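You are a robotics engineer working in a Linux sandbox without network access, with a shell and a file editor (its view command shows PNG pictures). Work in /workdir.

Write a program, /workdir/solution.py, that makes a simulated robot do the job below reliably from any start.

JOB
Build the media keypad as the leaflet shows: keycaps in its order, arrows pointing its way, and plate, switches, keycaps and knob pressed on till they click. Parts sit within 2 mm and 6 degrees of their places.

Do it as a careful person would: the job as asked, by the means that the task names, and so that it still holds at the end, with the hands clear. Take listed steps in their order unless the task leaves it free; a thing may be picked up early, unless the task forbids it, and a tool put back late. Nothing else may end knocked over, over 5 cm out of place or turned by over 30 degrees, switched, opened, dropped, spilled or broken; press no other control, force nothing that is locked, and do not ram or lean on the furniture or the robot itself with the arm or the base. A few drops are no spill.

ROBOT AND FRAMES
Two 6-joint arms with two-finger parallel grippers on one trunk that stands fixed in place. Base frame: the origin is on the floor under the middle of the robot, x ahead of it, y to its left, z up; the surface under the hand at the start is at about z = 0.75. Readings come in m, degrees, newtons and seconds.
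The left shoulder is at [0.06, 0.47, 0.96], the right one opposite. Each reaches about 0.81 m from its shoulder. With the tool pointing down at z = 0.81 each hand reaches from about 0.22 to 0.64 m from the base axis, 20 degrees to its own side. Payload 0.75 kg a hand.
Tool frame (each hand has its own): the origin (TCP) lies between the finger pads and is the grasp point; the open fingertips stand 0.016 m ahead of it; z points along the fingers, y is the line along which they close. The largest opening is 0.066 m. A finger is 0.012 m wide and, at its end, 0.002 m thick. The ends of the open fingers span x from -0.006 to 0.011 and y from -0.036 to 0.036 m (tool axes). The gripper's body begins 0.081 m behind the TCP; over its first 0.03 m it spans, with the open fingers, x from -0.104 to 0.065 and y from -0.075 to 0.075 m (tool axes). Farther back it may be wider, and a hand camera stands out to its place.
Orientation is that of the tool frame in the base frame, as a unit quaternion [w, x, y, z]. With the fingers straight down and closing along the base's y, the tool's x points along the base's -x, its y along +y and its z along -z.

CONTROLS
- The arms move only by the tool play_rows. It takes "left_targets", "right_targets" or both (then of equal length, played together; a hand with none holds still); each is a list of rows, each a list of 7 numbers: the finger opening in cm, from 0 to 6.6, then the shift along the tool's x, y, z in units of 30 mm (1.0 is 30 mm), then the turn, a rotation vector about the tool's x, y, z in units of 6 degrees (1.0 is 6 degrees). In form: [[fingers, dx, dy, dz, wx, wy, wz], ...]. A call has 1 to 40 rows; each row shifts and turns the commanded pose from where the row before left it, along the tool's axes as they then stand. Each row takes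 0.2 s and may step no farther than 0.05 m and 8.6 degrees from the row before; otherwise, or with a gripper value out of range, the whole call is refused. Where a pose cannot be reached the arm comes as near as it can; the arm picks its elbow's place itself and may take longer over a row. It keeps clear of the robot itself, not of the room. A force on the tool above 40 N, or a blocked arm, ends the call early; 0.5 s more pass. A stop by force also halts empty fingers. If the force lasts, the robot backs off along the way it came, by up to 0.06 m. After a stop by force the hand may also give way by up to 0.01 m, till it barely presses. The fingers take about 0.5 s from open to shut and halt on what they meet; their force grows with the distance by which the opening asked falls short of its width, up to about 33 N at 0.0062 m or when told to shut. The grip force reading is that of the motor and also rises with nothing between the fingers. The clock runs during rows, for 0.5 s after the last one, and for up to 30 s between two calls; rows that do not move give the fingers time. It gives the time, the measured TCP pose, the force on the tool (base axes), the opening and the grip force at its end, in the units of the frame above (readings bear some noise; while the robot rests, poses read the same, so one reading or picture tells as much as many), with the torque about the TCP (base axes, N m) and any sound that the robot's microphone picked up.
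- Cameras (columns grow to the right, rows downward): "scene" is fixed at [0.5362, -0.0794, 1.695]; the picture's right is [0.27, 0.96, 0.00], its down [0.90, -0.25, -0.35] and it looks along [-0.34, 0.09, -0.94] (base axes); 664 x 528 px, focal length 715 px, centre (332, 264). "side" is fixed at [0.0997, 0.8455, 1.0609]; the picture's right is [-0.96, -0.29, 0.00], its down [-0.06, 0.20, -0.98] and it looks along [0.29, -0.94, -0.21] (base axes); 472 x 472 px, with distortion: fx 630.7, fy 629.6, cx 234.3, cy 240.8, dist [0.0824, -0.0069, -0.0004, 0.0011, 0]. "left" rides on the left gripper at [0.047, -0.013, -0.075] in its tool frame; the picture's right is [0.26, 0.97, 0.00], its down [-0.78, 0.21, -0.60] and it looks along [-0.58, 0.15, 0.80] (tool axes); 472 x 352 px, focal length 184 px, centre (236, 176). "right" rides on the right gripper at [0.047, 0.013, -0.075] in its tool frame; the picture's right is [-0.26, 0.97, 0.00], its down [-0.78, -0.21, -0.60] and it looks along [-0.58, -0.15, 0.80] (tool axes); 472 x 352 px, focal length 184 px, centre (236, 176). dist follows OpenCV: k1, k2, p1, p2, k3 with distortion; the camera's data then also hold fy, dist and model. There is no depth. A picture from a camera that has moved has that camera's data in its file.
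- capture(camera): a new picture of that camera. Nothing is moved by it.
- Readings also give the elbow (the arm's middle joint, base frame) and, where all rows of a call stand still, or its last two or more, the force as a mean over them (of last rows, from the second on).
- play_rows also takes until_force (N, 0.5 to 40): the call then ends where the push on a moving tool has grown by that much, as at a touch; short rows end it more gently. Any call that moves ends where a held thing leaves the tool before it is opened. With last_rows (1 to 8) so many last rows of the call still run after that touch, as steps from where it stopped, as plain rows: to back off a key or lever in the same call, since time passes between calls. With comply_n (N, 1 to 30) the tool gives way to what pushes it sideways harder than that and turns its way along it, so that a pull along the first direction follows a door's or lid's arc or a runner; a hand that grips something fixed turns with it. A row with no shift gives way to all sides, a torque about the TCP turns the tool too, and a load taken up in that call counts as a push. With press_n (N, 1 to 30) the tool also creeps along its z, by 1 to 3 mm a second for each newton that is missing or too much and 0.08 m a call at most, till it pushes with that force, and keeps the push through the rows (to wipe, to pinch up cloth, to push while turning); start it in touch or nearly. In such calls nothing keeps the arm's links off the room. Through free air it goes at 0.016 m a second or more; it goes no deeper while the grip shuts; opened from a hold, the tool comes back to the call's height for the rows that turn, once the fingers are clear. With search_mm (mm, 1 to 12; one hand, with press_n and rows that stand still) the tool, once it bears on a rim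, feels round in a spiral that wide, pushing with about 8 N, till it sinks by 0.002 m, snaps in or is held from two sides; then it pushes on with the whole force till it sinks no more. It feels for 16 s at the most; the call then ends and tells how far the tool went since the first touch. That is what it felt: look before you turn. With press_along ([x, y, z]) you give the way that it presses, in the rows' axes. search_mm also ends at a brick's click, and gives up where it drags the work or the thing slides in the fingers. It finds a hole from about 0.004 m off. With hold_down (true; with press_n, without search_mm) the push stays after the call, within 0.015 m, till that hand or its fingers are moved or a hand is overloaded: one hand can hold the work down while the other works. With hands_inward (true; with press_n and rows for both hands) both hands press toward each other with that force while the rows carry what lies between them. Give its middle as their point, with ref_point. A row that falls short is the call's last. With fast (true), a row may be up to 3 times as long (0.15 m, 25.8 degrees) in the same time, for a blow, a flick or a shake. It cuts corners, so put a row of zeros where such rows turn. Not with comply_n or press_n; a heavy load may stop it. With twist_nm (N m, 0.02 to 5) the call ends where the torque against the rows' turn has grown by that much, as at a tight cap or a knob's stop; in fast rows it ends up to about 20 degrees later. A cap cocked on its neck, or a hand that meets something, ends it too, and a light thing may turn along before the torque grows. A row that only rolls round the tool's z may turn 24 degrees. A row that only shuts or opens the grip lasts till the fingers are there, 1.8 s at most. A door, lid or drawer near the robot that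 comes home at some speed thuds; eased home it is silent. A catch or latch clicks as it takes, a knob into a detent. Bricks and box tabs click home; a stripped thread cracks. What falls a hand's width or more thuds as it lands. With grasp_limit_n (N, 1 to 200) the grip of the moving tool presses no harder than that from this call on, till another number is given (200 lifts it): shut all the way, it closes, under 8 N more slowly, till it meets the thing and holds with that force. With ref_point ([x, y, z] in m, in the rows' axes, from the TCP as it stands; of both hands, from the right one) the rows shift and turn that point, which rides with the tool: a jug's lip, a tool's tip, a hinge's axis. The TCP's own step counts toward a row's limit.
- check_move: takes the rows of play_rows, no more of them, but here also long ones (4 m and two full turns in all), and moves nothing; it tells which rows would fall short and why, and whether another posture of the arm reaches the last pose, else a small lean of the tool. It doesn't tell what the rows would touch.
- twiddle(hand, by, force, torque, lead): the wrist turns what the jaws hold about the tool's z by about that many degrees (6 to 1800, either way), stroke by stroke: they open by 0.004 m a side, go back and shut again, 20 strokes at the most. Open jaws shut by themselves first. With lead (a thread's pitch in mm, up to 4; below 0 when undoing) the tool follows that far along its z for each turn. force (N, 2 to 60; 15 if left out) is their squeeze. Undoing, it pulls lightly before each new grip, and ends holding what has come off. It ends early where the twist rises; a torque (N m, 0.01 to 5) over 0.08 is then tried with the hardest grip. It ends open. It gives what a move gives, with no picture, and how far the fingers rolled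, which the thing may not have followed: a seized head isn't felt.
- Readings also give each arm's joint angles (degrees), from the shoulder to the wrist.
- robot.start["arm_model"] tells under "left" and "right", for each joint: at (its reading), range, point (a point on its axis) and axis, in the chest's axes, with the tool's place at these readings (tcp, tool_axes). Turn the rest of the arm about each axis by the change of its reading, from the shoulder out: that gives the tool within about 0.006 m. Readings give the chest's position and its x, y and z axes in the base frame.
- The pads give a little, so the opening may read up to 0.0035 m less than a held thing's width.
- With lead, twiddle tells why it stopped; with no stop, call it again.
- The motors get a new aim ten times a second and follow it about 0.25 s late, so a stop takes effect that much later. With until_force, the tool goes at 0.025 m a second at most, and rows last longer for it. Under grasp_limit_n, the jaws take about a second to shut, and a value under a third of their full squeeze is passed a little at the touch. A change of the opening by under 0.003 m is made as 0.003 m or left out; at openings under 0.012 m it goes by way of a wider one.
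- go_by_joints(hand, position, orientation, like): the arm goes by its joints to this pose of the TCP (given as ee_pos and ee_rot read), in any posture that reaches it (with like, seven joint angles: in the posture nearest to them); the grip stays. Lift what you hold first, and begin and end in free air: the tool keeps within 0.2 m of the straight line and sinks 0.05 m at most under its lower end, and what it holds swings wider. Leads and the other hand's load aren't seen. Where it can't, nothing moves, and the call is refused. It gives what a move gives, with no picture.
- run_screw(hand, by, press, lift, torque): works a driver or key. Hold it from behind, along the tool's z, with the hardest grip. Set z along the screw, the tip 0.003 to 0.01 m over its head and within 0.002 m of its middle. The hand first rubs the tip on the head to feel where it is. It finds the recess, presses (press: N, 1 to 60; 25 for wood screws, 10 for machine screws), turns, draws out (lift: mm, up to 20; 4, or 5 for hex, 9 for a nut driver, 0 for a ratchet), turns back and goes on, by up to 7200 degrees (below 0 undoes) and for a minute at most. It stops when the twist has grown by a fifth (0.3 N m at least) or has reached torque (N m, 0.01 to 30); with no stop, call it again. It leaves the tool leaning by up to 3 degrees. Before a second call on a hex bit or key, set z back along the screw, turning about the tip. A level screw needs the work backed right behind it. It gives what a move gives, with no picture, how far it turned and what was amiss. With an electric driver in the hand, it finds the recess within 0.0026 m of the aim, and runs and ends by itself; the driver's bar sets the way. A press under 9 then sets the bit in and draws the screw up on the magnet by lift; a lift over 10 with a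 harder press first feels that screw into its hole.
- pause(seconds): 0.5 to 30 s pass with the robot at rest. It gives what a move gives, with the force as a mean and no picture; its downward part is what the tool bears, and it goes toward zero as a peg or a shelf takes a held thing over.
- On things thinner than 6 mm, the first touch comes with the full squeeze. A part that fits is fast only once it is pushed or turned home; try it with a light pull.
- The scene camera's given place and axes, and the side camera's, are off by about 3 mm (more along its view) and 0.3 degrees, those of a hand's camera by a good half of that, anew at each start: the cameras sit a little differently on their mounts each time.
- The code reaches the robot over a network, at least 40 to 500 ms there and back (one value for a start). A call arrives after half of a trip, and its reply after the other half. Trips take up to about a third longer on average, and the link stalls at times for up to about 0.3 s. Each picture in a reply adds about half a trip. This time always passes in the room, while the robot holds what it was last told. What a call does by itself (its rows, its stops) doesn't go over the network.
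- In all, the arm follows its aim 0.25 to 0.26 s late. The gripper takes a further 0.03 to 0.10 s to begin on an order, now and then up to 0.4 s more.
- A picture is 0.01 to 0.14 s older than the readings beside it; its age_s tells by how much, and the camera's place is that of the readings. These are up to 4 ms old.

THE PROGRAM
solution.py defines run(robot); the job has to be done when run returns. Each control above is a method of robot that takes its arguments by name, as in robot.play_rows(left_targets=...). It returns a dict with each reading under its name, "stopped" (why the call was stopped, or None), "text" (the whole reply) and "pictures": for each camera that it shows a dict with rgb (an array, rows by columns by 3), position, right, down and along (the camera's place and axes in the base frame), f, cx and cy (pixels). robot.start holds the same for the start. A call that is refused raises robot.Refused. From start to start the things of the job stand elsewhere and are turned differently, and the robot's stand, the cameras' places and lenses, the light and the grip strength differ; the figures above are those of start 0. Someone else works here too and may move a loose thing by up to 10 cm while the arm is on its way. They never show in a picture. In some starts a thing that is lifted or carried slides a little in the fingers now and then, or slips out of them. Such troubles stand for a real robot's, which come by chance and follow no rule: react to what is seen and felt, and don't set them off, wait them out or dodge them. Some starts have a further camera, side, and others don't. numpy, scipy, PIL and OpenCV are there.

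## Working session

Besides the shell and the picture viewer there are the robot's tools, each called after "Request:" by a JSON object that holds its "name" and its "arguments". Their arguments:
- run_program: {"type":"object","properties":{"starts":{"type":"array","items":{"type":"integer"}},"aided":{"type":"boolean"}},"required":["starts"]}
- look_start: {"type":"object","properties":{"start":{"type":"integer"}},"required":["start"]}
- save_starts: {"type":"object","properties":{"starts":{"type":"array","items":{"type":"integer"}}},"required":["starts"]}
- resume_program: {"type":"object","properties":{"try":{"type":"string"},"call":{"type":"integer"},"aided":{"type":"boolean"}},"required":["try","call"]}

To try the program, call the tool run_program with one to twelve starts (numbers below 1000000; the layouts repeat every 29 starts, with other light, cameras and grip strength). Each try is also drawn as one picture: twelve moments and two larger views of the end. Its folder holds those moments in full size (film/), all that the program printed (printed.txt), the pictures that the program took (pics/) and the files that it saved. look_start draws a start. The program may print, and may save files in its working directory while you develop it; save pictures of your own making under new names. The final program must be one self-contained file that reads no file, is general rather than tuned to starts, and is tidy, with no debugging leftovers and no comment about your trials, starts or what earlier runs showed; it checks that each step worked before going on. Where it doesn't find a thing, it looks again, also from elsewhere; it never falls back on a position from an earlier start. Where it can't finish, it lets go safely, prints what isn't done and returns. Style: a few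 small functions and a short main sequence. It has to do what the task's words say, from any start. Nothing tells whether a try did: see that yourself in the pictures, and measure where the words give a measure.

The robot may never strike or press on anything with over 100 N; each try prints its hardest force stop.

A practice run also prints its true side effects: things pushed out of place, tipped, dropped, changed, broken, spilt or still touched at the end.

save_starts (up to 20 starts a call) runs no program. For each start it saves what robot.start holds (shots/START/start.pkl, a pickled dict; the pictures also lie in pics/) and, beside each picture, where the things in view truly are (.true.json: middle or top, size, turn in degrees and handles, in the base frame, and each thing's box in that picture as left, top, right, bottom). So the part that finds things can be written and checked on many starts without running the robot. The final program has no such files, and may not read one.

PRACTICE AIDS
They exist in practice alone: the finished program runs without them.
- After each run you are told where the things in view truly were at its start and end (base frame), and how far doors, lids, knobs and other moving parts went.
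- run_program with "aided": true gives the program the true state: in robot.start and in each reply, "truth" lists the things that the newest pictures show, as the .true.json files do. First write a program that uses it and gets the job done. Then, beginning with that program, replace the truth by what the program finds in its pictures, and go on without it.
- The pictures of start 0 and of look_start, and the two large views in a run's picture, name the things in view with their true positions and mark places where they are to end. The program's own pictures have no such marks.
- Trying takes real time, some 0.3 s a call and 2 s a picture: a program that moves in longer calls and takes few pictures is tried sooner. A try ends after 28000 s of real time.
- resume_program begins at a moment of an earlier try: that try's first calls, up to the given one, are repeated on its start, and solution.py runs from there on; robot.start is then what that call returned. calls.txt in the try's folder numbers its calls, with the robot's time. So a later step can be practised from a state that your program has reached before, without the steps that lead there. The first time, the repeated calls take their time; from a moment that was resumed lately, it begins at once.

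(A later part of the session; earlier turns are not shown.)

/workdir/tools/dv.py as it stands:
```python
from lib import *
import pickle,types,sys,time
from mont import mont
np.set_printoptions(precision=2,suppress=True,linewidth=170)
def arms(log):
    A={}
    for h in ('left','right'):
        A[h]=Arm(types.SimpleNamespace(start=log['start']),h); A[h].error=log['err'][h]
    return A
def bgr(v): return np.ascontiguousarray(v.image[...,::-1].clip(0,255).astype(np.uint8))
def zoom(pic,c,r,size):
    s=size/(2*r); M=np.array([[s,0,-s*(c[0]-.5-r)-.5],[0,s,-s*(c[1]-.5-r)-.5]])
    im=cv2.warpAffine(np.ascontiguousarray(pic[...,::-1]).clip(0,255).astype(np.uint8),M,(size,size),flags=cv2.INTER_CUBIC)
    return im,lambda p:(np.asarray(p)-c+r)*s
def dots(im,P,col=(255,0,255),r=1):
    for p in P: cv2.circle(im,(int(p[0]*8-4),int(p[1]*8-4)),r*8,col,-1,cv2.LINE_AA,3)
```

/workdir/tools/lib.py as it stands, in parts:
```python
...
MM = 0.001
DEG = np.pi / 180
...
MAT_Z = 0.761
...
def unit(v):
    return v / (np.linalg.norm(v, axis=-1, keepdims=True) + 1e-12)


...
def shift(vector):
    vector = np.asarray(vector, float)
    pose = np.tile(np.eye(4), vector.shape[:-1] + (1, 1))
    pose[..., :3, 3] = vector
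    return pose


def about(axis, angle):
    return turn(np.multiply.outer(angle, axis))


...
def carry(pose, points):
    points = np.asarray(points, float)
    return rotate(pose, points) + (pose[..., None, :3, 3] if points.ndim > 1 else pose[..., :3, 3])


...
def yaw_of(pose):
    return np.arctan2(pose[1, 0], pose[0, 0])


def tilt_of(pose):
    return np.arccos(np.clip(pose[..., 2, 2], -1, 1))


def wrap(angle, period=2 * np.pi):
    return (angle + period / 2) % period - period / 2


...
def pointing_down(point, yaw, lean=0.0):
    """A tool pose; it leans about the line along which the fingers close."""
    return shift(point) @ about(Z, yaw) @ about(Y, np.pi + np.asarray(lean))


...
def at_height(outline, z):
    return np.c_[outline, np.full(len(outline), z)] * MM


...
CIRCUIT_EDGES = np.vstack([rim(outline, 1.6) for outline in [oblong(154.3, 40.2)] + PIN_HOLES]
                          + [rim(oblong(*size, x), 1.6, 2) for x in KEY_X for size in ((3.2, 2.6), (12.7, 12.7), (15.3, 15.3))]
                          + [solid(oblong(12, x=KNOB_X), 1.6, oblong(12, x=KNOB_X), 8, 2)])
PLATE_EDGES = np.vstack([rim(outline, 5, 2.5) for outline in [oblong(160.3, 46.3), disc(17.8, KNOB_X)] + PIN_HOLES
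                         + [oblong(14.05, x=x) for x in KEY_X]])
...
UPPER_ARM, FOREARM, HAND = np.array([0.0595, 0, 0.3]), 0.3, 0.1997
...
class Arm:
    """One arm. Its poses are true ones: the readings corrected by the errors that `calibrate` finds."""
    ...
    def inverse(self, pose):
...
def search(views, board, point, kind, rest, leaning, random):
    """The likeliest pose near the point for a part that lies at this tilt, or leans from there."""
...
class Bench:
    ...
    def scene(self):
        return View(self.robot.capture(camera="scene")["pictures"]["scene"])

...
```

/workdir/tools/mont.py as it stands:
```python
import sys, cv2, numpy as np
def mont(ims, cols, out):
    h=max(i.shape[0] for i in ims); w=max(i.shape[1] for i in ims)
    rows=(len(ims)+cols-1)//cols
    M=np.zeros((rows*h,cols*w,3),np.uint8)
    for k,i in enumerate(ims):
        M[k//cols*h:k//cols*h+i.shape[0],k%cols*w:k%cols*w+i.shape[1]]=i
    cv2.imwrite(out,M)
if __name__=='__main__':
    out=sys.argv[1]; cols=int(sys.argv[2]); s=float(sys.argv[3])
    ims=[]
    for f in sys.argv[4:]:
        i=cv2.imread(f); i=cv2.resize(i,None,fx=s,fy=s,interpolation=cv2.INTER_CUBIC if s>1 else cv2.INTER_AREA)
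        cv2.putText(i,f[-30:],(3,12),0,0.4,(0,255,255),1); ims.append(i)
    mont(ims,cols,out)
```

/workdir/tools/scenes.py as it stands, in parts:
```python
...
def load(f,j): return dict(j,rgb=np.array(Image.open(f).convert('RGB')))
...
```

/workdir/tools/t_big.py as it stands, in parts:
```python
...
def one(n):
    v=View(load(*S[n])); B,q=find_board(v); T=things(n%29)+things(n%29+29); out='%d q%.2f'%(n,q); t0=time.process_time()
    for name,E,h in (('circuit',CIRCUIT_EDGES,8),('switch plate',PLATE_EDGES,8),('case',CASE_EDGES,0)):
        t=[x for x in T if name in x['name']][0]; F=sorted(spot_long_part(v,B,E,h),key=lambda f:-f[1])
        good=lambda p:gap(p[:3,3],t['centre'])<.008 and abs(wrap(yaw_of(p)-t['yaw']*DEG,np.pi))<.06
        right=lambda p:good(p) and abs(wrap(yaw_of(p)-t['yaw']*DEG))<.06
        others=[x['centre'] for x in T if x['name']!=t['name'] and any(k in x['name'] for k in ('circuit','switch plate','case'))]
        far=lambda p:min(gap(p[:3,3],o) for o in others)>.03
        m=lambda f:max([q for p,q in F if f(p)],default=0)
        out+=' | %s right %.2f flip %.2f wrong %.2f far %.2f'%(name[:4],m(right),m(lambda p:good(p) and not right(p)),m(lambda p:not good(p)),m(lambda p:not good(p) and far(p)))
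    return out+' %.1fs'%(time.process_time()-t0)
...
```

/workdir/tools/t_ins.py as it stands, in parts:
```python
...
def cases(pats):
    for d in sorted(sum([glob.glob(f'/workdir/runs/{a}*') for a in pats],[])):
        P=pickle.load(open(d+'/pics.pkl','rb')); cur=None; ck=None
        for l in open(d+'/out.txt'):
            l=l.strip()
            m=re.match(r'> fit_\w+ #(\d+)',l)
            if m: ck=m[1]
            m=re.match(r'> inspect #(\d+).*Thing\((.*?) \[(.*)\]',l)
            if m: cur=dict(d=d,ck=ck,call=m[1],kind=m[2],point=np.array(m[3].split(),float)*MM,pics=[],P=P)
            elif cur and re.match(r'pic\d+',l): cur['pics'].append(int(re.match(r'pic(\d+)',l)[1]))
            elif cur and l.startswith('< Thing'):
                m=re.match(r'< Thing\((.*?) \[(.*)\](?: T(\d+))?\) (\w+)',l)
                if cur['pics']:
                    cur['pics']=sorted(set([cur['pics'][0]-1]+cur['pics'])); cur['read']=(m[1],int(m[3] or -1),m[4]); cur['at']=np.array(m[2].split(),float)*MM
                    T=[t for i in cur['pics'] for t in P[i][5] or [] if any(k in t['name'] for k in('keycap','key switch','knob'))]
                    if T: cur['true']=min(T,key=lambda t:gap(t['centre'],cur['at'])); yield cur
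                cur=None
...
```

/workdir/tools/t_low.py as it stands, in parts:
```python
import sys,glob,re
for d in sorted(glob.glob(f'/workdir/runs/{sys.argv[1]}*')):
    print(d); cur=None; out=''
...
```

Request:
{"name": "save_starts", "arguments": {"starts": [220,221,222,223,224,225,226,227,228,229,230,231,232,233,234,235,236,237,238,239]}}

```text
shots/220: start.pkl, pics/000_scene.true.json, pics/000_right.true.json, pics/000_left.true.json, pics/000_side.true.json
shots/221: start.pkl, pics/000_scene.true.json, pics/000_right.true.json, pics/000_left.true.json, pics/000_side.true.json
shots/222: start.pkl, pics/000_scene.true.json, pics/000_right.true.json, pics/000_left.true.json, pics/000_side.true.json
shots/223: start.pkl, pics/000_scene.true.json, pics/000_right.true.json, pics/000_left.true.json, pics/000_side.true.json
shots/224: start.pkl, pics/000_scene.true.json, pics/000_right.true.json, pics/000_left.true.json, pics/000_side.true.json
shots/225: start.pkl, pics/000_scene.true.json, pics/000_right.true.json, pics/000_left.true.json, pics/000_side.true.json
shots/226: start.pkl, pics/000_scene.true.json, pics/000_right.true.json, pics/000_left.true.json, pics/000_side.true.json
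shots/227: start.pkl, pics/000_scene.true.json, pics/000_right.true.json, pics/000_left.true.json, pics/000_side.true.json
shots/228: start.pkl, pics/000_scene.true.json, pics/000_right.true.json, pics/000_left.true.json, pics/000_side.true.json
shots/229: start.pkl, pics/000_scene.true.json, pics/000_right.true.json, pics/000_left.true.json, pics/000_side.true.json
shots/230: start.pkl, pics/000_scene.true.json, pics/000_right.true.json, pics/000_left.true.json, pics/000_side.true.json
shots/231: start.pkl, pics/000_scene.true.json, pics/000_right.true.json, pics/000_left.true.json, pics/000_side.true.json
shots/232: start.pkl, pics/000_scene.true.json, pics/000_right.true.json, pics/000_left.true.json, pics/000_side.true.json
shots/233: start.pkl, pics/000_scene.true.json, pics/000_right.true.json, pics/000_left.true.json, pics/000_side.true.json
shots/234: start.pkl, pics/000_scene.true.json, pics/000_right.true.json, pics/000_left.true.json, pics/000_side.true.json
shots/235: start.pkl, pics/000_scene.true.json, pics/000_right.true.json, pics/000_left.true.json, pics/000_side.true.json
shots/236: start.pkl, pics/000_scene.true.json, pics/000_right.true.json, pics/000_left.true.json, pics/000_side.true.json
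shots/237: start.pkl, pics/000_scene.true.json, pics/000_right.true.json, pics/000_left.true.json, pics/000_side.true.json
shots/238: start.pkl, pics/000_scene.true.json, pics/000_right.true.json, pics/000_left.true.json, pics/000_side.true.json
shots/239: start.pkl, pics/000_scene.true.json, pics/000_right.true.json, pics/000_left.true.json, pics/000_side.true.json
```

Request:
{"name": "save_starts", "arguments": {"starts": [240,241,242,243,244,245,246,247,248,249,250,251,252,253,254,255,256,257,258,259]}}

```text
shots/240: start.pkl, pics/000_scene.true.json, pics/000_right.true.json, pics/000_left.true.json, pics/000_side.true.json
shots/241: start.pkl, pics/000_scene.true.json, pics/000_right.true.json, pics/000_left.true.json, pics/000_side.true.json
shots/242: start.pkl, pics/000_scene.true.json, pics/000_right.true.json, pics/000_left.true.json, pics/000_side.true.json
shots/243: start.pkl, pics/000_scene.true.json, pics/000_right.true.json, pics/000_left.true.json, pics/000_side.true.json
shots/244: start.pkl, pics/000_scene.true.json, pics/000_right.true.json, pics/000_left.true.json, pics/000_side.true.json
shots/245: start.pkl, pics/000_scene.true.json, pics/000_right.true.json, pics/000_left.true.json, pics/000_side.true.json
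shots/246: start.pkl, pics/000_scene.true.json, pics/000_right.true.json, pics/000_left.true.json, pics/000_side.true.json
shots/247: start.pkl, pics/000_scene.true.json, pics/000_right.true.json, pics/000_left.true.json, pics/000_side.true.json
shots/248: start.pkl, pics/000_scene.true.json, pics/000_right.true.json, pics/000_left.true.json, pics/000_side.true.json
shots/249: start.pkl, pics/000_scene.true.json, pics/000_right.true.json, pics/000_left.true.json, pics/000_side.true.json
shots/250: start.pkl, pics/000_scene.true.json, pics/000_right.true.json, pics/000_left.true.json, pics/000_side.true.json
shots/251: start.pkl, pics/000_scene.true.json, pics/000_right.true.json, pics/000_left.true.json, pics/000_side.true.json
shots/252: start.pkl, pics/000_scene.true.json, pics/000_right.true.json, pics/000_left.true.json, pics/000_side.true.json
shots/253: start.pkl, pics/000_scene.true.json, pics/000_right.true.json, pics/000_left.true.json, pics/000_side.true.json
shots/254: start.pkl, pics/000_scene.true.json, pics/000_right.true.json, pics/000_left.true.json, pics/000_side.true.json
shots/255: start.pkl, pics/000_scene.true.json, pics/000_right.true.json, pics/000_left.true.json, pics/000_side.true.json
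shots/256: start.pkl, pics/000_scene.true.json, pics/000_right.true.json, pics/000_left.true.json, pics/000_side.true.json
shots/257: start.pkl, pics/000_scene.true.json, pics/000_right.true.json, pics/000_left.true.json, pics/000_side.true.json
shots/258: start.pkl, pics/000_scene.true.json, pics/000_right.true.json, pics/000_left.true.json, pics/000_side.true.json
shots/259: start.pkl, pics/000_scene.true.json, pics/000_right.true.json, pics/000_left.true.json, pics/000_side.true.json
```

Request:
{"name": "save_starts", "arguments": {"starts": [260,261,262,263,264,265,266,267,268,269,270,271,272,273,274,275,276,277,278,279]}}

```text
shots/260: start.pkl, pics/000_scene.true.json, pics/000_right.true.json, pics/000_left.true.json, pics/000_side.true.json
shots/261: start.pkl, pics/000_scene.true.json, pics/000_right.true.json, pics/000_left.true.json, pics/000_side.true.json
shots/262: start.pkl, pics/000_scene.true.json, pics/000_right.true.json, pics/000_left.true.json, pics/000_side.true.json
shots/263: start.pkl, pics/000_scene.true.json, pics/000_right.true.json, pics/000_left.true.json, pics/000_side.true.json
shots/264: start.pkl, pics/000_scene.true.json, pics/000_right.true.json, pics/000_left.true.json, pics/000_side.true.json
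shots/265: start.pkl, pics/000_scene.true.json, pics/000_right.true.json, pics/000_left.true.json, pics/000_side.true.json
shots/266: start.pkl, pics/000_scene.true.json, pics/000_right.true.json, pics/000_left.true.json, pics/000_side.true.json
shots/267: start.pkl, pics/000_scene.true.json, pics/000_right.true.json, pics/000_left.true.json, pics/000_side.true.json
shots/268: start.pkl, pics/000_scene.true.json, pics/000_right.true.json, pics/000_left.true.json, pics/000_side.true.json
shots/269: start.pkl, pics/000_scene.true.json, pics/000_right.true.json, pics/000_left.true.json, pics/000_side.true.json
shots/270: start.pkl, pics/000_scene.true.json, pics/000_right.true.json, pics/000_left.true.json, pics/000_side.true.json
shots/271: start.pkl, pics/000_scene.true.json, pics/000_right.true.json, pics/000_left.true.json, pics/000_side.true.json
shots/272: start.pkl, pics/000_scene.true.json, pics/000_right.true.json, pics/000_left.true.json, pics/000_side.true.json
shots/273: start.pkl, pics/000_scene.true.json, pics/000_right.true.json, pics/000_left.true.json, pics/000_side.true.json
shots/274: start.pkl, pics/000_scene.true.json, pics/000_right.true.json, pics/000_left.true.json, pics/000_side.true.json
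shots/275: start.pkl, pics/000_scene.true.json, pics/000_right.true.json, pics/000_left.true.json, pics/000_side.true.json
shots/276: start.pkl, pics/000_scene.true.json, pics/000_right.true.json, pics/000_left.true.json, pics/000_side.true.json
shots/277: start.pkl, pics/000_scene.true.json, pics/000_right.true.json, pics/000_left.true.json, pics/000_side.true.json
shots/278: start.pkl, pics/000_scene.true.json, pics/000_right.true.json, pics/000_left.true.json, pics/000_side.true.json
shots/279: start.pkl, pics/000_scene.true.json, pics/000_right.true.json, pics/000_left.true.json, pics/000_side.true.json
```

```bash
cd /workdir/tools && cat > /tmp/c.py <<'E'
import glob,json,re,numpy as np
out={}
for f in sorted(glob.glob('/workdir/runs/*/pics/00*_scene.json'))+sorted(glob.glob('/workdir/shots/*/pics/*scene.json')):
    n=int(re.search(r'(?:start|shots/)(\d+)',f)[1]); j=json.load(open(f)); out[n]=j
odd=[n for n in sorted(out) if -out[n]['along'][2]<0.88]
print(len(out),len(odd))
for n in odd: print(n,np.round(out[n]['position'],2),np.round(out[n]['along'],2),round(out[n]['f']))
import cv2
from mont import mont
ims=[]
for n in odd:
    f=glob.glob(f'/workdir/shots/{n}/pics/000_scene.png')
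    if f and n>=200:
        im=cv2.resize(cv2.imread(f[0]),None,fx=.6,fy=.6,interpolation=cv2.INTER_AREA); cv2.putText(im,str(n),(3,16),0,.6,(0,255,255),2); ims.append(im)
mont(ims,4,'/workdir/tmp/a.png')
E
PYTHONPATH=. python3 /tmp/c.py
```

```text
136 11
8 [-0.08 -0.37  1.48] [ 0.39  0.59 -0.71] 680
15 [-0.1  -0.34  1.42] [ 0.49  0.57 -0.65] 725
22 [0.14 0.69 1.46] [ 0.18 -0.67 -0.72] 656
29 [ 0.72 -0.06  1.59] [-0.54  0.1  -0.83] 691
62 [ 0.07 -0.71  1.24] [ 0.28  0.83 -0.48] 711
203 [-0.2  -0.41  1.57] [ 0.54  0.34 -0.77] 704
216 [ 0.76 -0.19  1.57] [-0.5   0.3  -0.81] 644
222 [0.16 0.74 1.46] [ 0.25 -0.65 -0.71] 656
226 [-0.23 -0.43  1.51] [ 0.59  0.46 -0.66] 725
227 [ 0.67 -0.51  1.44] [-0.4   0.59 -0.7 ] 601
236 [ 0.68 -0.56  1.37] [-0.42  0.65 -0.63] 611Traceback (most recent call last):
  File "/tmp/c.py", line 8, in <module>
    import cv2
ModuleNotFoundError: No module named 'cv2'
```

View /workdir/tmp/a.png

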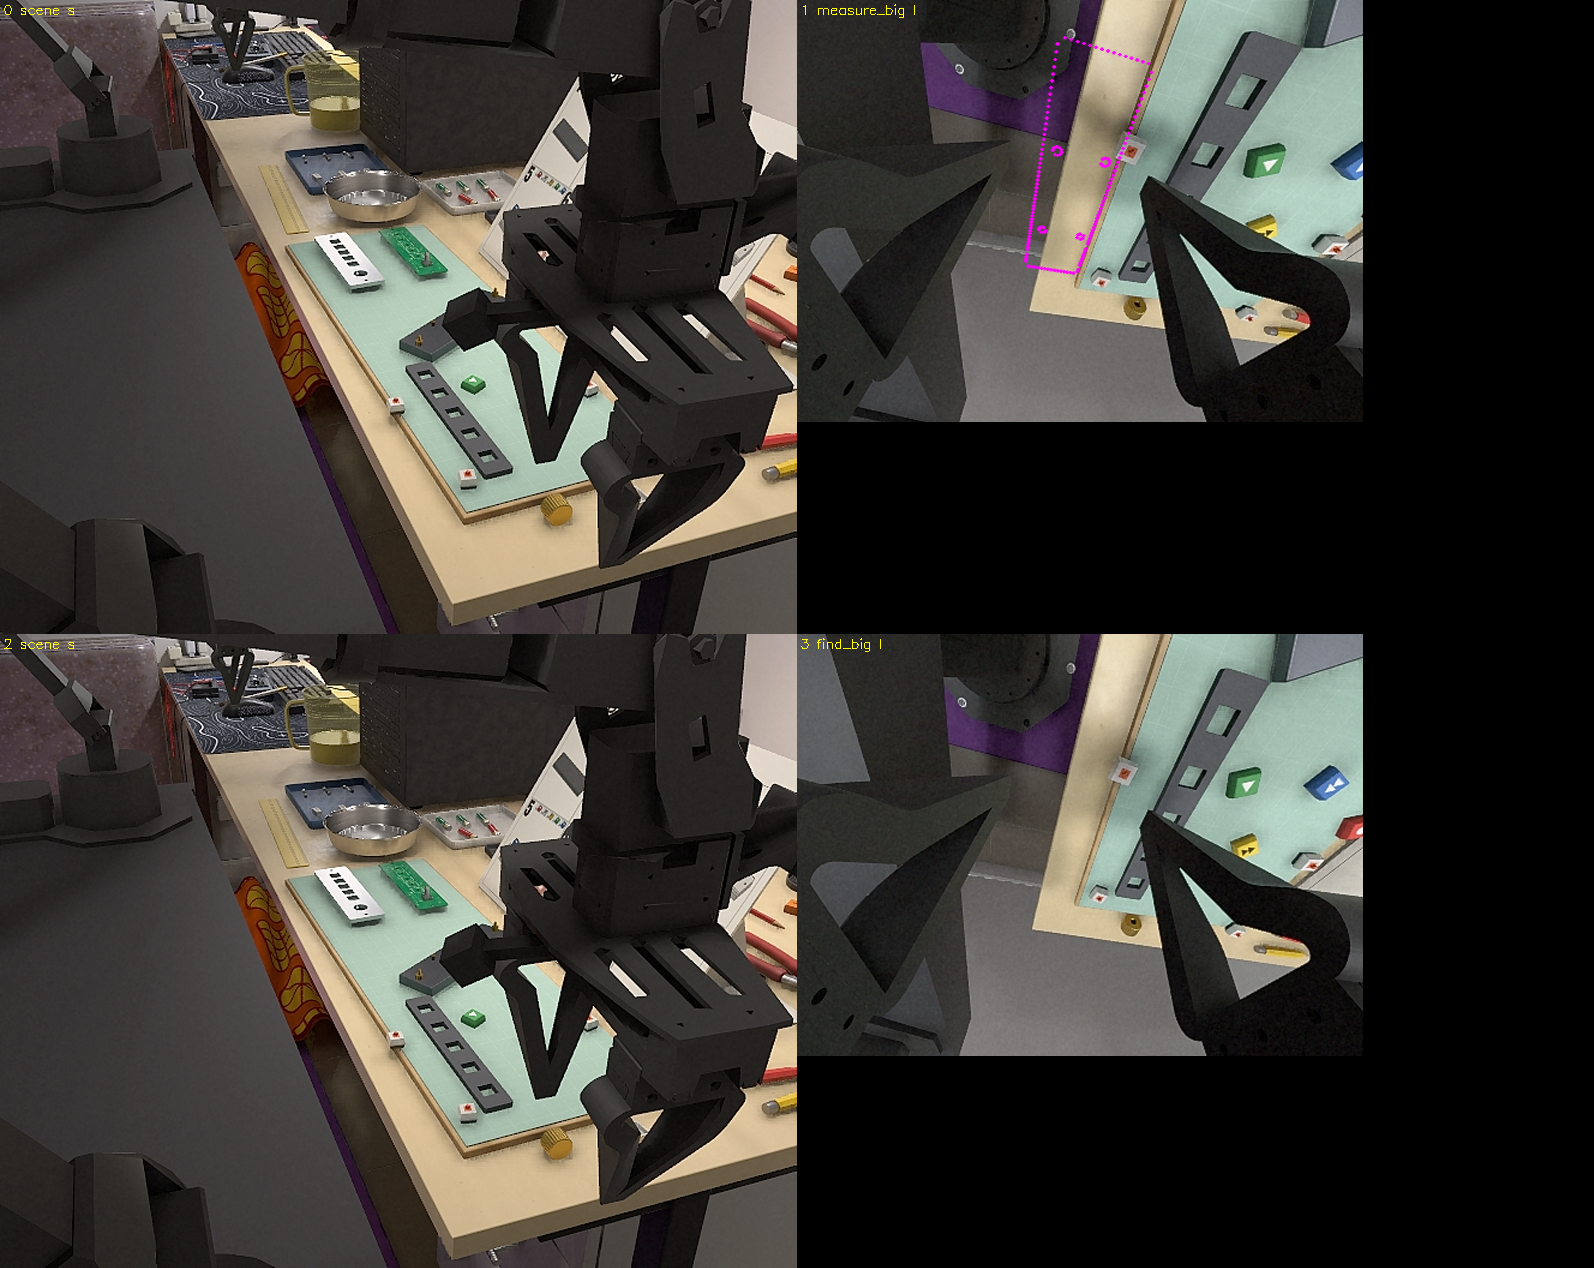

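```bash
cd /workdir/tools && cat > t_park.py <<'E'
from dv import *
import glob,json,re
cams={}
for f in sorted(glob.glob('/workdir/runs/*/pics/00*_scene.json'))+sorted(glob.glob('/workdir/shots/*/pics/*scene.json')):
    cams[int(re.search(r'(?:start|shots/)(\d+)',f)[1])]=np.array(json.load(open(f))['position'])
st=pickle.load(open('/workdir/shots/0/start.pkl','rb')); r=types.SimpleNamespace(start=st)
def options(arm,eye):
    swings,reaches=np.array([(s,r) for r in (.18,.3,.42) for s in range(0,166,15) if r<.2 or s>=75]).T
    swings=swings*DEG*np.sign(arm.shoulder[1])
    poses = shift(arm.shoulder) @ about(Z, swings) @ pointing_down(np.outer(reaches, X) + 0.04 * Z, 0)
    elbows = carry(shift(arm.shoulder) @ about(Z, swings) @ about(Y, arm.inverse(poses)[:, 1]), UPPER_ARM)
    wr=carry(poses,-HAND*Z)
    pts=np.concatenate([np.linspace(arm.shoulder+0*elbows,elbows,6),np.linspace(elbows,wr,6),np.linspace(wr,poses[:,:3,3],5)])
    rad=np.r_[[.05]*12,.06,.08,.11,.08,.05]
    sights = unit(at_height(np.mgrid[230:581:30, -280:481:30].reshape(2, -1).T, MAT_Z / MM) - eye)
    d=pts[:,:,None]-eye
    hid=((np.linalg.norm(np.cross(d, sights), axis=-1) < rad[:,None,None])&((d*sights).sum(-1)>-rad[:,None,None]/2)).any(0).mean(-1)
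    return swings,reaches,hid
for n,eye in sorted(cams.items()):
    out='';bad=0
    for h in ('left','right'):
        s,rr,hid=options(Arm(r,h),eye); i=np.argmin(hid+.01*abs(s)+.1*rr); old=np.flatnonzero((abs(s)<1.6)&((rr<.2)|(rr>.4)&(abs(s)>1.5)))
        out+=' %s %d %.2f hid %.2f (old %.2f)'%(h,round(s[i]/DEG),rr[i],hid[i],hid[old].min()); bad|=hid[old].min()>.02 or abs(s[i])>1.6 or rr[i]>.2
    if bad: print(n,eye,out)
E
python3 t_park.py
```

```text
62 [ 0.07 -0.71  1.24]  left 0 0.18 hid 0.00 (old 0.00) right -105 0.42 hid 0.00 (old 0.79)
```

```bash
cd /workdir/tools && cat >> t_park.py <<'E'
print('---')
for el in (28,35,45):
    out='el %d:'%el
    for az in range(-180,180,10):
        eye=np.array([.35,.08,.76])+np.array([np.cos(el*DEG)*np.cos(az*DEG),np.cos(el*DEG)*np.sin(az*DEG),np.sin(el*DEG)])
        for h in ('left','right'):
            s,rr,hid=options(Arm(r,h),eye); i=np.argmin(hid+.01*abs(s)+.1*rr)
            if hid[i]>.01 or rr[i]>.2 or abs(s[i])>1.6: out+=' az%d %s(%d %.2f h%.2f)'%(az,h[0],round(s[i]/DEG),rr[i],hid[i])
    print(out)
E
python3 t_park.py
```

```text
62 [ 0.07 -0.71  1.24]  left 0 0.18 hid 0.00 (old 0.00) right -105 0.42 hid 0.00 (old 0.79)
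---
el 28: az-130 r(-75 0.42 h0.05) az-120 r(-75 0.42 h0.40) az-110 r(-120 0.42 h0.00) az110 l(120 0.18 h0.00) az120 l(165 0.42 h0.21) az130 l(75 0.42 h0.33) az140 l(75 0.30 h0.24) az150 l(0 0.18 h0.16) az160 l(0 0.18 h0.03)
el 35: az-130 r(-75 0.42 h0.00) az-120 r(-75 0.42 h0.12) az-110 r(-105 0.42 h0.00) az110 l(105 0.18 h0.00) az120 l(165 0.42 h0.01) az130 l(75 0.42 h0.33) az140 l(90 0.42 h0.23) az150 l(105 0.42 h0.10) az160 l(0 0.18 h0.02)
el 45: az-120 r(-75 0.42 h0.00) az120 l(120 0.42 h0.00) az130 l(165 0.42 h0.00) az140 l(105 0.42 h0.03) az150 l(75 0.42 h0.01)
```

```bash
cd /workdir && for s in 58 59 64 69; do echo "== $s"; grep -v -E "settle|slide|survey|< \[|free_hands|recover|push|< lower|> lower|measure_big #|put_on_pins" runs/045_start$s/out.txt | sed -n '/DROPPED/,$p' | cut -c1-120 | head -34; done
```

```text
== 58
    DROPPED circuit board
    TROUBLE dropped circuit board
  > find_big #70 t106  circuit board
 > fit_circuit_board #85 t134 
   > take_big #85 t134  circuit board
     measure_big pic6 q0.72 [-0.5 -0.0 -0.0 -0.1 0.4 -0.0]
     measure_big pic6 q0.54 [-5.6 0.0 0.1 -0.0 -0.6 -0.0]
    width 0.0388
   < take_big [388.4 256.2 769.0 0.0 0.0 89.9]
   > lay_down #95 t150  circuit board
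    lay_down pic7 q0.72 [-0.1 -0.0 -0.0 -0.3 -0.2 0.0]
   > take_big #107 t170  circuit board case
     measure_big pic8 q0.88 [-0.2 -0.1 -0.1 0.0 -0.0 0.0]
     measure_big pic8 q0.88 [0.2 0.1 -0.1 -0.0 0.0 0.0]
     measure_big pic9 q0.75 [0.3 0.6 0.1 -0.0 0.1 0.1]
     measure_big pic9 q0.51 [-0.2 -0.6 0.1 -0.0 -0.0 0.0]
    width 0.0388
   < take_big [354.4 95.9 780.9 -0.1 0.1 2.8]
   > lay_down #119 t190  circuit board 5.800
    lay_down pic10 q0.60 [-0.0 -0.0 0.1 0.4 -0.0 0.3]
    lay_down pic11 q0.62 [0.0 -0.0 0.0 0.2 0.1 0.0]
    measure_big pic12 q0.61 [-0.3 -0.1 -0.8 0.1 0.1 0.3]
    measure_big pic12 q0.44 [0.3 0.1 -0.6 -0.1 0.2 0.2]
 > fit_plate #142 t223 
   > take_big #142 t223  plate keypad
     measure_big pic13 q0.58 [0.0 -0.5 0.3 -0.2 -0.1 -0.3]
     measure_big pic13 q0.42 [0.0 0.4 0.2 -0.2 0.1 -0.2]
     measure_big pic14 q0.77 [0.8 -0.2 0.4 -0.0 -0.2 -0.1]
     measure_big pic14 q0.49 [-0.8 0.2 0.1 -0.0 0.2 -0.1]
    width 0.0454
   < take_big [354.1 95.4 782.8 -0.3 0.0 2.7]
   > lay_down #154 t245  plate 3.500
    DROPPED plate
    TROUBLE dropped plate
== 59
    DROPPED circuit board
    TROUBLE dropped circuit board
  > find_big #70 t101  circuit board
 > fit_circuit_board #85 t128 
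   > take_big #85 t128  circuit board
     measure_big pic6 q0.78 [0.3 -1.9 -0.0 0.0 0.1 -0.2]
     measure_big pic6 q0.57 [-0.3 1.8 -0.2 -0.0 -0.0 -0.2]
    !! 97 [] stopped in row 1 (left hand): the force on the tool passed its limit at 40 N (the readings are from after t
    TROUBLE the left arm was stopped: stopped in row 1 (left hand): the force on the tool passed its limit at 40 N (the 
  > find_big #99 t150  circuit board
 > fit_circuit_board #114 t176 
   > take_big #114 t176  circuit board
     measure_big pic10 q0.77 [-0.3 -2.0 0.1 -0.1 -0.1 -0.2]
     measure_big pic10 q0.56 [0.4 1.9 -0.1 0.1 0.2 -0.2]
    !! 125 [] stopped in row 5 (left hand): the force on the tool passed its limit at 44 N (the readings are from after 
    TROUBLE the left arm was stopped: stopped in row 5 (left hand): the force on the tool passed its limit at 44 N (the 
 > fit_circuit_board #134 t205 
   > take_big #134 t205  circuit board
     measure_big pic12 q0.73 [0.6 -1.5 -0.6 -0.1 -0.8 1.7]
     measure_big pic12 q0.53 [-0.6 1.5 -0.9 0.0 0.8 1.7]
    !! 139 [] stopped in row 4 (left hand): the force on the tool passed its limit at 40 N (the readings are from after 
    TROUBLE the left arm was stopped: stopped in row 4 (left hand): the force on the tool passed its limit at 40 N (the 
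 > fit_circuit_board #148 t223 
   > take_big #148 t223  circuit board
     measure_big pic14 q0.76 [0.2 0.2 -0.2 -0.1 -0.2 0.2]
     measure_big pic14 q0.56 [-0.2 -0.2 -0.4 -0.0 0.2 0.3]
    !! 154 [] stopped in row 5 (left hand): the force on the tool passed its limit at 40 N (the readings are from after 
    TROUBLE the left arm was stopped: stopped in row 5 (left hand): the force on the tool passed its limit at 40 N (the 
 > fit_circuit_board #163 t244 
   > take_big #163 t244  circuit board
     measure_big pic16 q0.76 [-0.1 -0.1 0.3 -0.1 0.0 -0.2]
     measure_big pic16 q0.56 [0.2 0.1 0.1 -0.1 0.0 -0.1]
    !! 174 [] stopped in row 5 (left hand): the force on the tool passed its limit at 41 N (the readings are from after 
    TROUBLE the left arm was stopped: stopped in row 5 (left hand): the force on the tool passed its limit at 41 N (the 
== 64
    DROPPED circuit board
    TROUBLE dropped circuit board
  > find_big #66 t96  circuit board
 > fit_circuit_board #81 t127 
   > take_big #81 t127  circuit board
     measure_big pic6 q0.54 [-0.2 1.3 -0.8 0.1 0.4 -0.3]
     measure_big pic6 q0.38 [0.0 -1.2 -1.5 -0.0 -0.7 -0.3]
    !! 92 [] stopped in row 4 (left hand): the force on the tool passed its limit at 45 N (the readings are from after t
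    TROUBLE the left arm was stopped: stopped in row 4 (left hand): the force on the tool passed its limit at 45 N (the 
 > fit_circuit_board #101 t156 
   > take_big #101 t156  circuit board
     measure_big pic8 q0.54 [0.1 0.2 -0.0 0.1 -0.0 0.1]
     measure_big pic8 q0.39 [-0.1 -0.1 -0.8 -0.0 -0.4 0.0]
    !! 107 [] stopped in row 5 (left hand): the force on the tool passed its limit at 45 N (the readings are from after 
    TROUBLE the left arm was stopped: stopped in row 5 (left hand): the force on the tool passed its limit at 45 N (the 
 > fit_circuit_board #116 t175 
   > take_big #116 t175  circuit board
     measure_big pic10 q0.55 [-0.2 0.3 0.2 0.1 0.1 -0.1]
     measure_big pic10 q0.38 [0.2 -0.2 -0.5 -0.0 -0.3 -0.1]
    !! 122 [] stopped in row 5 (left hand): the force on the tool passed its limit at 41 N (the readings are from after 
    TROUBLE the left arm was stopped: stopped in row 5 (left hand): the force on the tool passed its limit at 41 N (the 
 > fit_circuit_board #131 t195 
   > take_big #131 t195  circuit board
     measure_big pic12 q0.53 [-0.3 -0.2 -0.4 0.1 -0.1 0.2]
     measure_big pic12 q0.38 [0.1 0.3 -1.1 -0.1 -0.3 0.2]
    !! 136 [] stopped in row 3 (left hand): the force on the tool passed its limit at 40 N (the readings are from after 
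    TROUBLE the left arm was stopped: stopped in row 3 (left hand): the force on the tool passed its limit at 40 N (the 
 > fit_circuit_board #145 t213 
   > take_big #145 t213  circuit board
     measure_big pic14 q0.54 [-0.5 0.6 0.6 0.1 0.2 -0.2]
     measure_big pic14 q0.38 [0.4 -0.5 -0.2 -0.0 -0.5 -0.2]
    !! 151 [] stopped in row 5 (left hand): the force on the tool passed its limit at 40 N (the readings are from after 
    TROUBLE the left arm was stopped: stopped in row 5 (left hand): the force on the tool passed its limit at 40 N (the 
 end #159 t233 cpu 16 pics 15
== 69
    DROPPED plate
    TROUBLE dropped plate
  > find_big #93 t144  plate
 > fit_plate #108 t170 
   > take_big #108 t170  plate
    TROUBLE the left hand cannot get at the plate
 > fit_plate #117 t180 
   > take_big #117 t180  plate
    TROUBLE the left hand cannot get at the plate
 > fit_plate #126 t190 
   > take_big #126 t190  plate
    TROUBLE the left hand cannot get at the plate
 > fit_plate #135 t201 
   > take_big #135 t201  plate
    TROUBLE the left hand cannot get at the plate
 > fit_plate #144 t211 
   > take_big #144 t211  plate
    TROUBLE the left hand cannot get at the plate
 end #152 t221 cpu 15 pics 14
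```

```bash
cd /workdir/tools && cat > t_drop.py <<'E'
from dv import *
import glob
ims=[]
for d in sorted(glob.glob(f'/workdir/runs/{sys.argv[1]}*')):
    P=pickle.load(open(d+'/pics.pkl','rb')); seen=set()
    for i,(tag,pic,C,T,w,truth,fits,side) in enumerate(P):
        if tag=='find_big' and truth:
            b=[t for t in truth if any(k in t['name'] for k in ('circuit','switch plate','case'))]
            key=' '.join('%s(%.0f %.0f %.0f y%.0f t%s)'%(t['name'].split()[-1][:5],*(np.array(t['centre'])*1000),t['yaw'],t.get('tilt')) for t in b)
            if key in seen or len(seen)>=2: continue
            seen.add(key); print(d[-2:],i,key)
            im=(255*(pic['rgb']/255.)**.8)[...,::-1].astype(np.uint8).copy(); cv2.putText(im,d[-2:]+' %d'%i,(3,16),0,.6,(0,255,255),2); ims.append(cv2.resize(im,None,fx=.85,fy=.85,interpolation=cv2.INTER_AREA))
mont(ims,4,'/workdir/tmp/a.png')
E
python3 t_drop.py 045
```

```text
58 4 case(351 94 774 y3 t0) board(382 176 781 y-135 t4) plate(295 255 771 y-90 t0)
58 16 case(351 94 774 y3 t0) board(351 94 790 y3 t0) plate(354 124 777 y3 t37)
59 4 case(300 72 774 y-148 t0) board(333 145 778 y14 t25) plate(296 238 771 y-89 t0)
59 8 case(300 72 774 y-148 t0) board(333 143 779 y14 t28) plate(286 231 771 y-73 t0)
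61 4 case(339 229 774 y-67 t0) board(367 311 776 y-76 t4) plate(283 407 771 y-88 t0)
61 15 case(339 229 774 y-67 t0) board(339 229 790 y113 t0) plate(385 262 763 y110 t0)
62 3 case(408 62 774 y32 t0) board(425 269 779 y-88 t0) plate(335 265 771 y-88 t0)
64 4 case(361 129 774 y174 t0) board(367 165 780 y174 t30) plate(295 255 771 y-90 t0)
66 8 case(306 196 774 y-162 t0) board(305 197 792 y18 t8) plate(301 223 781 y-5 t19)
66 12 case(302 207 774 y-162 t0) board(303 208 790 y18 t0) plate(302 238 781 y-10 t18)
67 4 case(341 114 774 y-21 t0) board(369 177 782 y-46 t11) plate(287 258 771 y-88 t0)
67 15 case(341 114 774 y-21 t0) board(341 114 790 y-21 t0) plate(315 207 775 y-61 t9)
69 8 case(395 110 774 y-90 t0) board(389 111 796 y87 t18) plate(366 189 774 y44 t29)
71 4 case(391 101 774 y-7 t0) board(421 184 781 y-136 t4) plate(345 255 771 y-90 t0)
71 16 case(391 101 774 y-6 t0) board(391 113 790 y-177 t0) plate(374 169 775 y-168 t8)
73 4 case(382 248 774 y168 t0) board(407 305 784 y-40 t1) plate(345 405 771 y-90 t0)
73 15 case(382 248 774 y168 t0) board(382 249 792 y168 t5) plate(373 331 775 y-142 t12)
```

View /workdir/tmp/a.png

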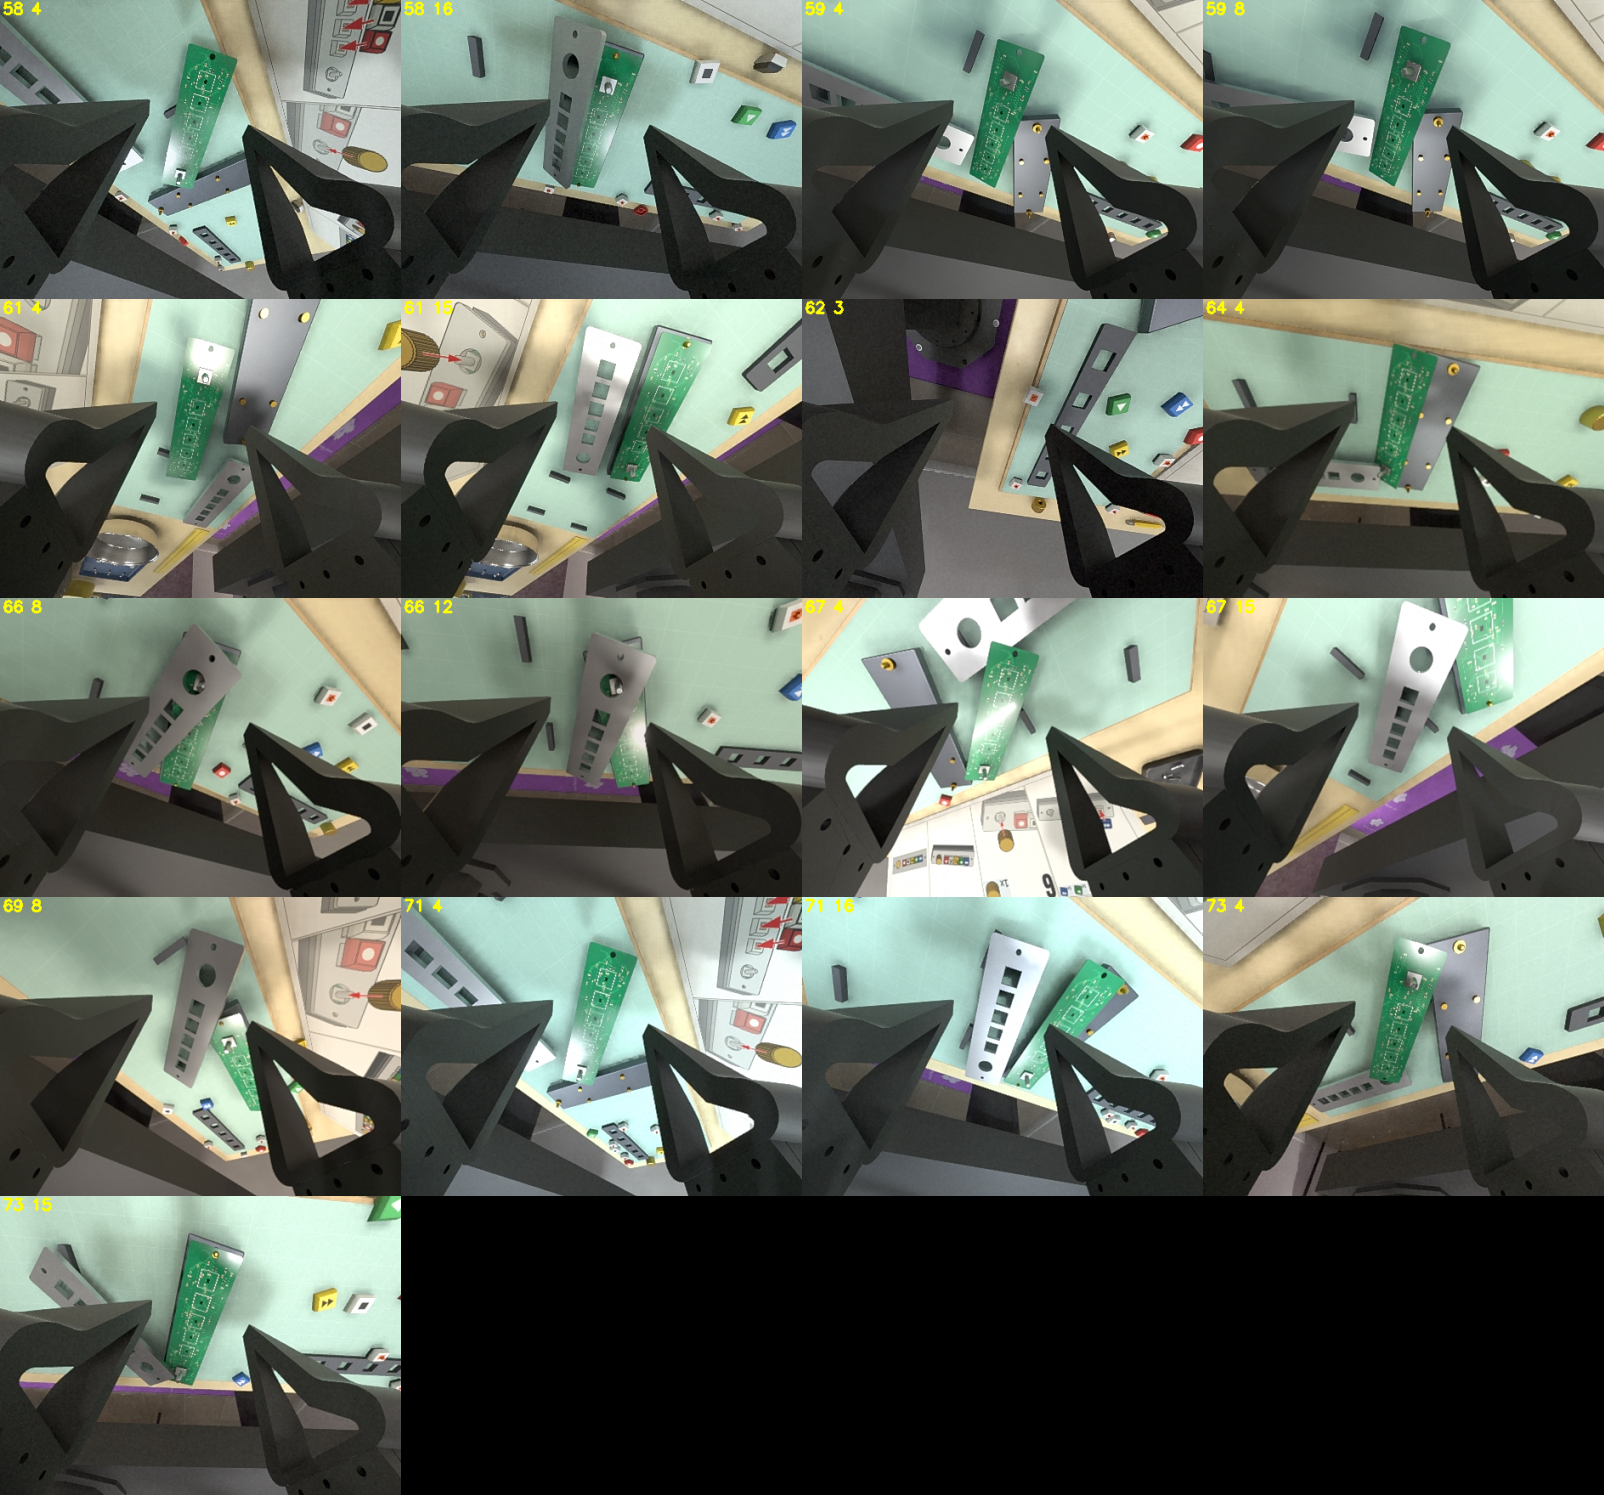

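```bash
cd /workdir && for s in 58 71 73; do echo "== $s"; grep -v -E "settle|slide|survey|< \[|free_hands|recover|push|< lower|> lower|measure_big #|put_on_pins" runs/045_start$s/out.txt | sed -n '/DROPPED plate/,$p' | cut -c1-100 | head -16; done
cd tools; cat > t_fb.py <<'E'
from dv import *
import glob
from multiprocessing import Pool
def one(d):
    P=pickle.load(open(d+'/pics.pkl','rb')); out=[]
    for i,(tag,pic,C,T,w,truth,fits,side) in enumerate(P):
        if tag=='measure_big' and truth and fits and P[i-2][0]=='find_big':
            e,g,p=fits[0]; name='switch plate' if len(e)==len(PLATE_EDGES) else 'circuit' if len(e)==len(CIRCUIT_EDGES) else 'case'
            t=[t for t in truth if name in t['name']]
            if t: t=t[0]; c=lambda p:(carry(p,[0,0,{'circuit':.0103,'case':.0125}.get(name,.0025)])-t['centre'])*1000; out.append('%s %d %s guess %s T%.0f fit %s T%.0f yaw %.1f true T%s'%(d[-2:],i,name,c(g).round(1),tilt_of(g)/DEG,c(p).round(1),tilt_of(p)/DEG,wrap(yaw_of(p)-t['yaw']*DEG)/DEG,t['tilt']))
    return out
for d in sorted(glob.glob(f'/workdir/runs/{sys.argv[1]}*')): print('\n'.join(one(d)))
E
python3 t_fb.py 045
```

```text
== 58
    DROPPED plate
    TROUBLE dropped plate
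  > find_big #159 t254  plate
 > fit_plate #174 t282 
   > take_big #174 t282  plate
     measure_big pic18 q0.50 [0.4 0.1 1.2 0.0 -0.2 0.2]
     measure_big pic18 q0.41 [-0.3 -0.1 1.7 0.0 0.1 0.2]
    width 0.0425
   < take_big [298.4 256.4 769.0 0.0 0.0 89.9]
   > lay_down #186 t307  plate
    TROUBLE the plate is not in the left hand as it should be
  > find_big #192 t318  plate
 > fit_plate #207 t342 
   > take_big #207 t342  plate
     !! 209 ["left hand out of reach, approached as far as the arm can: row 23 (row 23: the arm woul
     !! refused go_by_joints it found no way there; nothing moved
== 71
    DROPPED plate
    TROUBLE dropped plate
  > find_big #162 t230  plate
 > fit_plate #177 t257 
   > take_big #177 t257  plate
     measure_big pic18 q0.80 [-0.3 0.3 0.2 -0.0 -0.2 -0.0]
     measure_big pic18 q0.54 [-5.9 -0.3 0.3 -0.0 0.1 -0.1]
    width 0.0454
   < take_big [345.2 246.3 769.0 0.0 0.0 89.7]
   > lay_down #190 t277  plate
    !! 191 [] stopped in row 12 (left hand): the held thing left the tool; the commanded pose is now
    TROUBLE the left arm was stopped: stopped in row 12 (left hand): the held thing left the tool; t
  > find_big #194 t284  plate
 > fit_plate #209 t310 
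   > take_big #209 t310  plate
     measure_big pic22 q0.37 [-1.2 -0.4 0.9 0.1 -0.3 -0.1]
== 73
    DROPPED plate
    TROUBLE dropped plate
  > find_big #145 t196  plate
 > fit_plate #160 t223 
   > take_big #160 t223  plate
     measure_big pic17 q0.34 [-1.4 0.5 -0.2 0.0 -0.1 0.0]
     measure_big pic17 q0.32 [1.4 -0.6 -0.3 -0.0 0.4 -0.0]
    width 0.0426
   < take_big [339.9 408.8 769.0 0.0 0.0 90.0]
   > lay_down #170 t242  plate
    TROUBLE the plate is not in the left hand as it should be
  > find_big #176 t251  plate
 > fit_plate #191 t277 
   > take_big #191 t277  plate
     measure_big pic21 q0.76 [-0.9 -0.1 -0.1 0.0 0.3 -0.0]
     measure_big pic21 q0.46 [0.9 0.1 -0.3 -0.0 -0.3 -0.0]
58 6 circuit guess [2.8 1.8 0.4] T5 fit [3.1 2.1 0.3] T4 yaw -0.0 true T4
58 18 switch plate guess [  0.  -27.9   0.3] T11 fit [  0.4 -28.    1.5] T11 yaw -0.3 true T37
58 22 switch plate guess [-31.3  -0.5  -5.9] T42 fit [-30.2   0.9  -6. ] T42 yaw -179.3 true T41
58 26 switch plate guess [-31.6  -0.7  -5.7] T43 fit [-30.   -1.2  -5.8] T43 yaw -179.3 true T41
58 30 switch plate guess [-31.7  -0.6  -6. ] T42 fit [-31.8  -0.4  -6.1] T42 yaw 1.1 true T41
58 34 switch plate guess [-31.2  -0.4  -5.6] T42 fit [-30.3  -0.5  -5.4] T42 yaw -179.7 true T41
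59 6 circuit guess [ 3.  -1.4  0.5] T26 fit [ 3.8 -3.   1.3] T26 yaw 0.1 true T25
59 10 circuit guess [ 3.7 -2.1  0.2] T28 fit [ 3.8 -3.9  1.2] T28 yaw 0.2 true T28
61 6 circuit guess [-9.2  4.4 -0. ] T4 fit [-9.4  3.7 -0.1] T4 yaw -0.8 true T4
61 17 switch plate guess [-9.9  3.9  0.6] T0 fit [-9.4  3.7  0.3] T0 yaw -0.3 true T0
62 5 case guess [-147.  -164.9    0.6] T10 fit [-144.4 -164.2    1. ] T10 yaw -120.6 true T0
62 9 case guess [-146.4 -160.1    0.1] T10 fit [-148.  -160.9   -0.1] T10 yaw 59.1 true T0
62 13 case guess [-145.7 -174.     9.5] T18 fit [-140.4 -173.5    7.6] T18 yaw -120.1 true T0
62 17 case guess [-146.1 -164.5   -0.7] T4 fit [-144.2 -163.2   -0.8] T4 yaw -120.2 true T0
64 6 circuit guess [ 0.8 -1.9 -0.4] T30 fit [ 0.7 -3.4 -0.5] T30 yaw -0.1 true T30
66 10 switch plate guess [  0.7 -25.9   3.4] T24 fit [  2.5 -29.1   1.4] T24 yaw 23.3 true T19
66 14 switch plate guess [-3.9  1.4  0.1] T18 fit [-3.6  1.2  0.7] T18 yaw -0.3 true T18
66 20 case guess [-3.4  2.2 -0.3] T2 fit [-3.5  1.5 -0.2] T2 yaw 179.8 true T0
67 6 circuit guess [ 1.2 -2.1  1.3] T11 fit [ 1.3 -2.1  0.7] T11 yaw 0.3 true T11
67 17 switch plate guess [ 0.9 -1.7  0.4] T9 fit [ 1.1 -1.7  0.5] T9 yaw 0.7 true T9

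71 6 circuit guess [-0.2 -8.6  0.2] T6 fit [-0.  -8.9  0.1] T6 yaw -0.3 true T4
71 18 switch plate guess [ 0.  -7.7  0.1] T8 fit [ 0.4 -7.9  0.3] T8 yaw 0.2 true T8
71 22 switch plate guess [  33.4 -130.8    6.5] T9 fit [  34.7 -130.7    7.5] T9 yaw 47.2 true T13
71 26 switch plate guess [  33.7 -127.1    1.5] T1 fit [  33.9 -127.3    1.7] T1 yaw -132.4 true T13
71 42 case guess [ 28.4 -45.7  -0.4] T8 fit [ 30.4 -46.2  -0.3] T8 yaw -135.7 true T4
71 46 case guess [ 38.1 -53.8  -8.5] T6 fit [ 38.3 -53.5  -8.4] T6 yaw 43.3 true T4
73 6 circuit guess [-5.8  3.6  0.7] T1 fit [-5.2  3.4  0.7] T1 yaw -0.0 true T1
73 17 switch plate guess [  2.5 -79.2   4.2] T15 fit [  3.8 -79.9   3.8] T15 yaw -50.2 true T12
73 21 switch plate guess [-5.6  2.9  0.5] T1 fit [-4.9  3.5  0.4] T1 yaw 0.3 true T0
73 25 switch plate guess [-5.4  3.9  0.3] T3 fit [-4.8  4.   0.6] T3 yaw 0.2 true T3
73 31 case guess [-92.1 213.   13.1] T8 fit [-90.6 217.1  13.4] T8 yaw 79.8 true T0
73 35 case guess [-82.8 218.7  -4.6] T18 fit [-85.5 216.5  -0.4] T18 yaw -102.1 true T0
```

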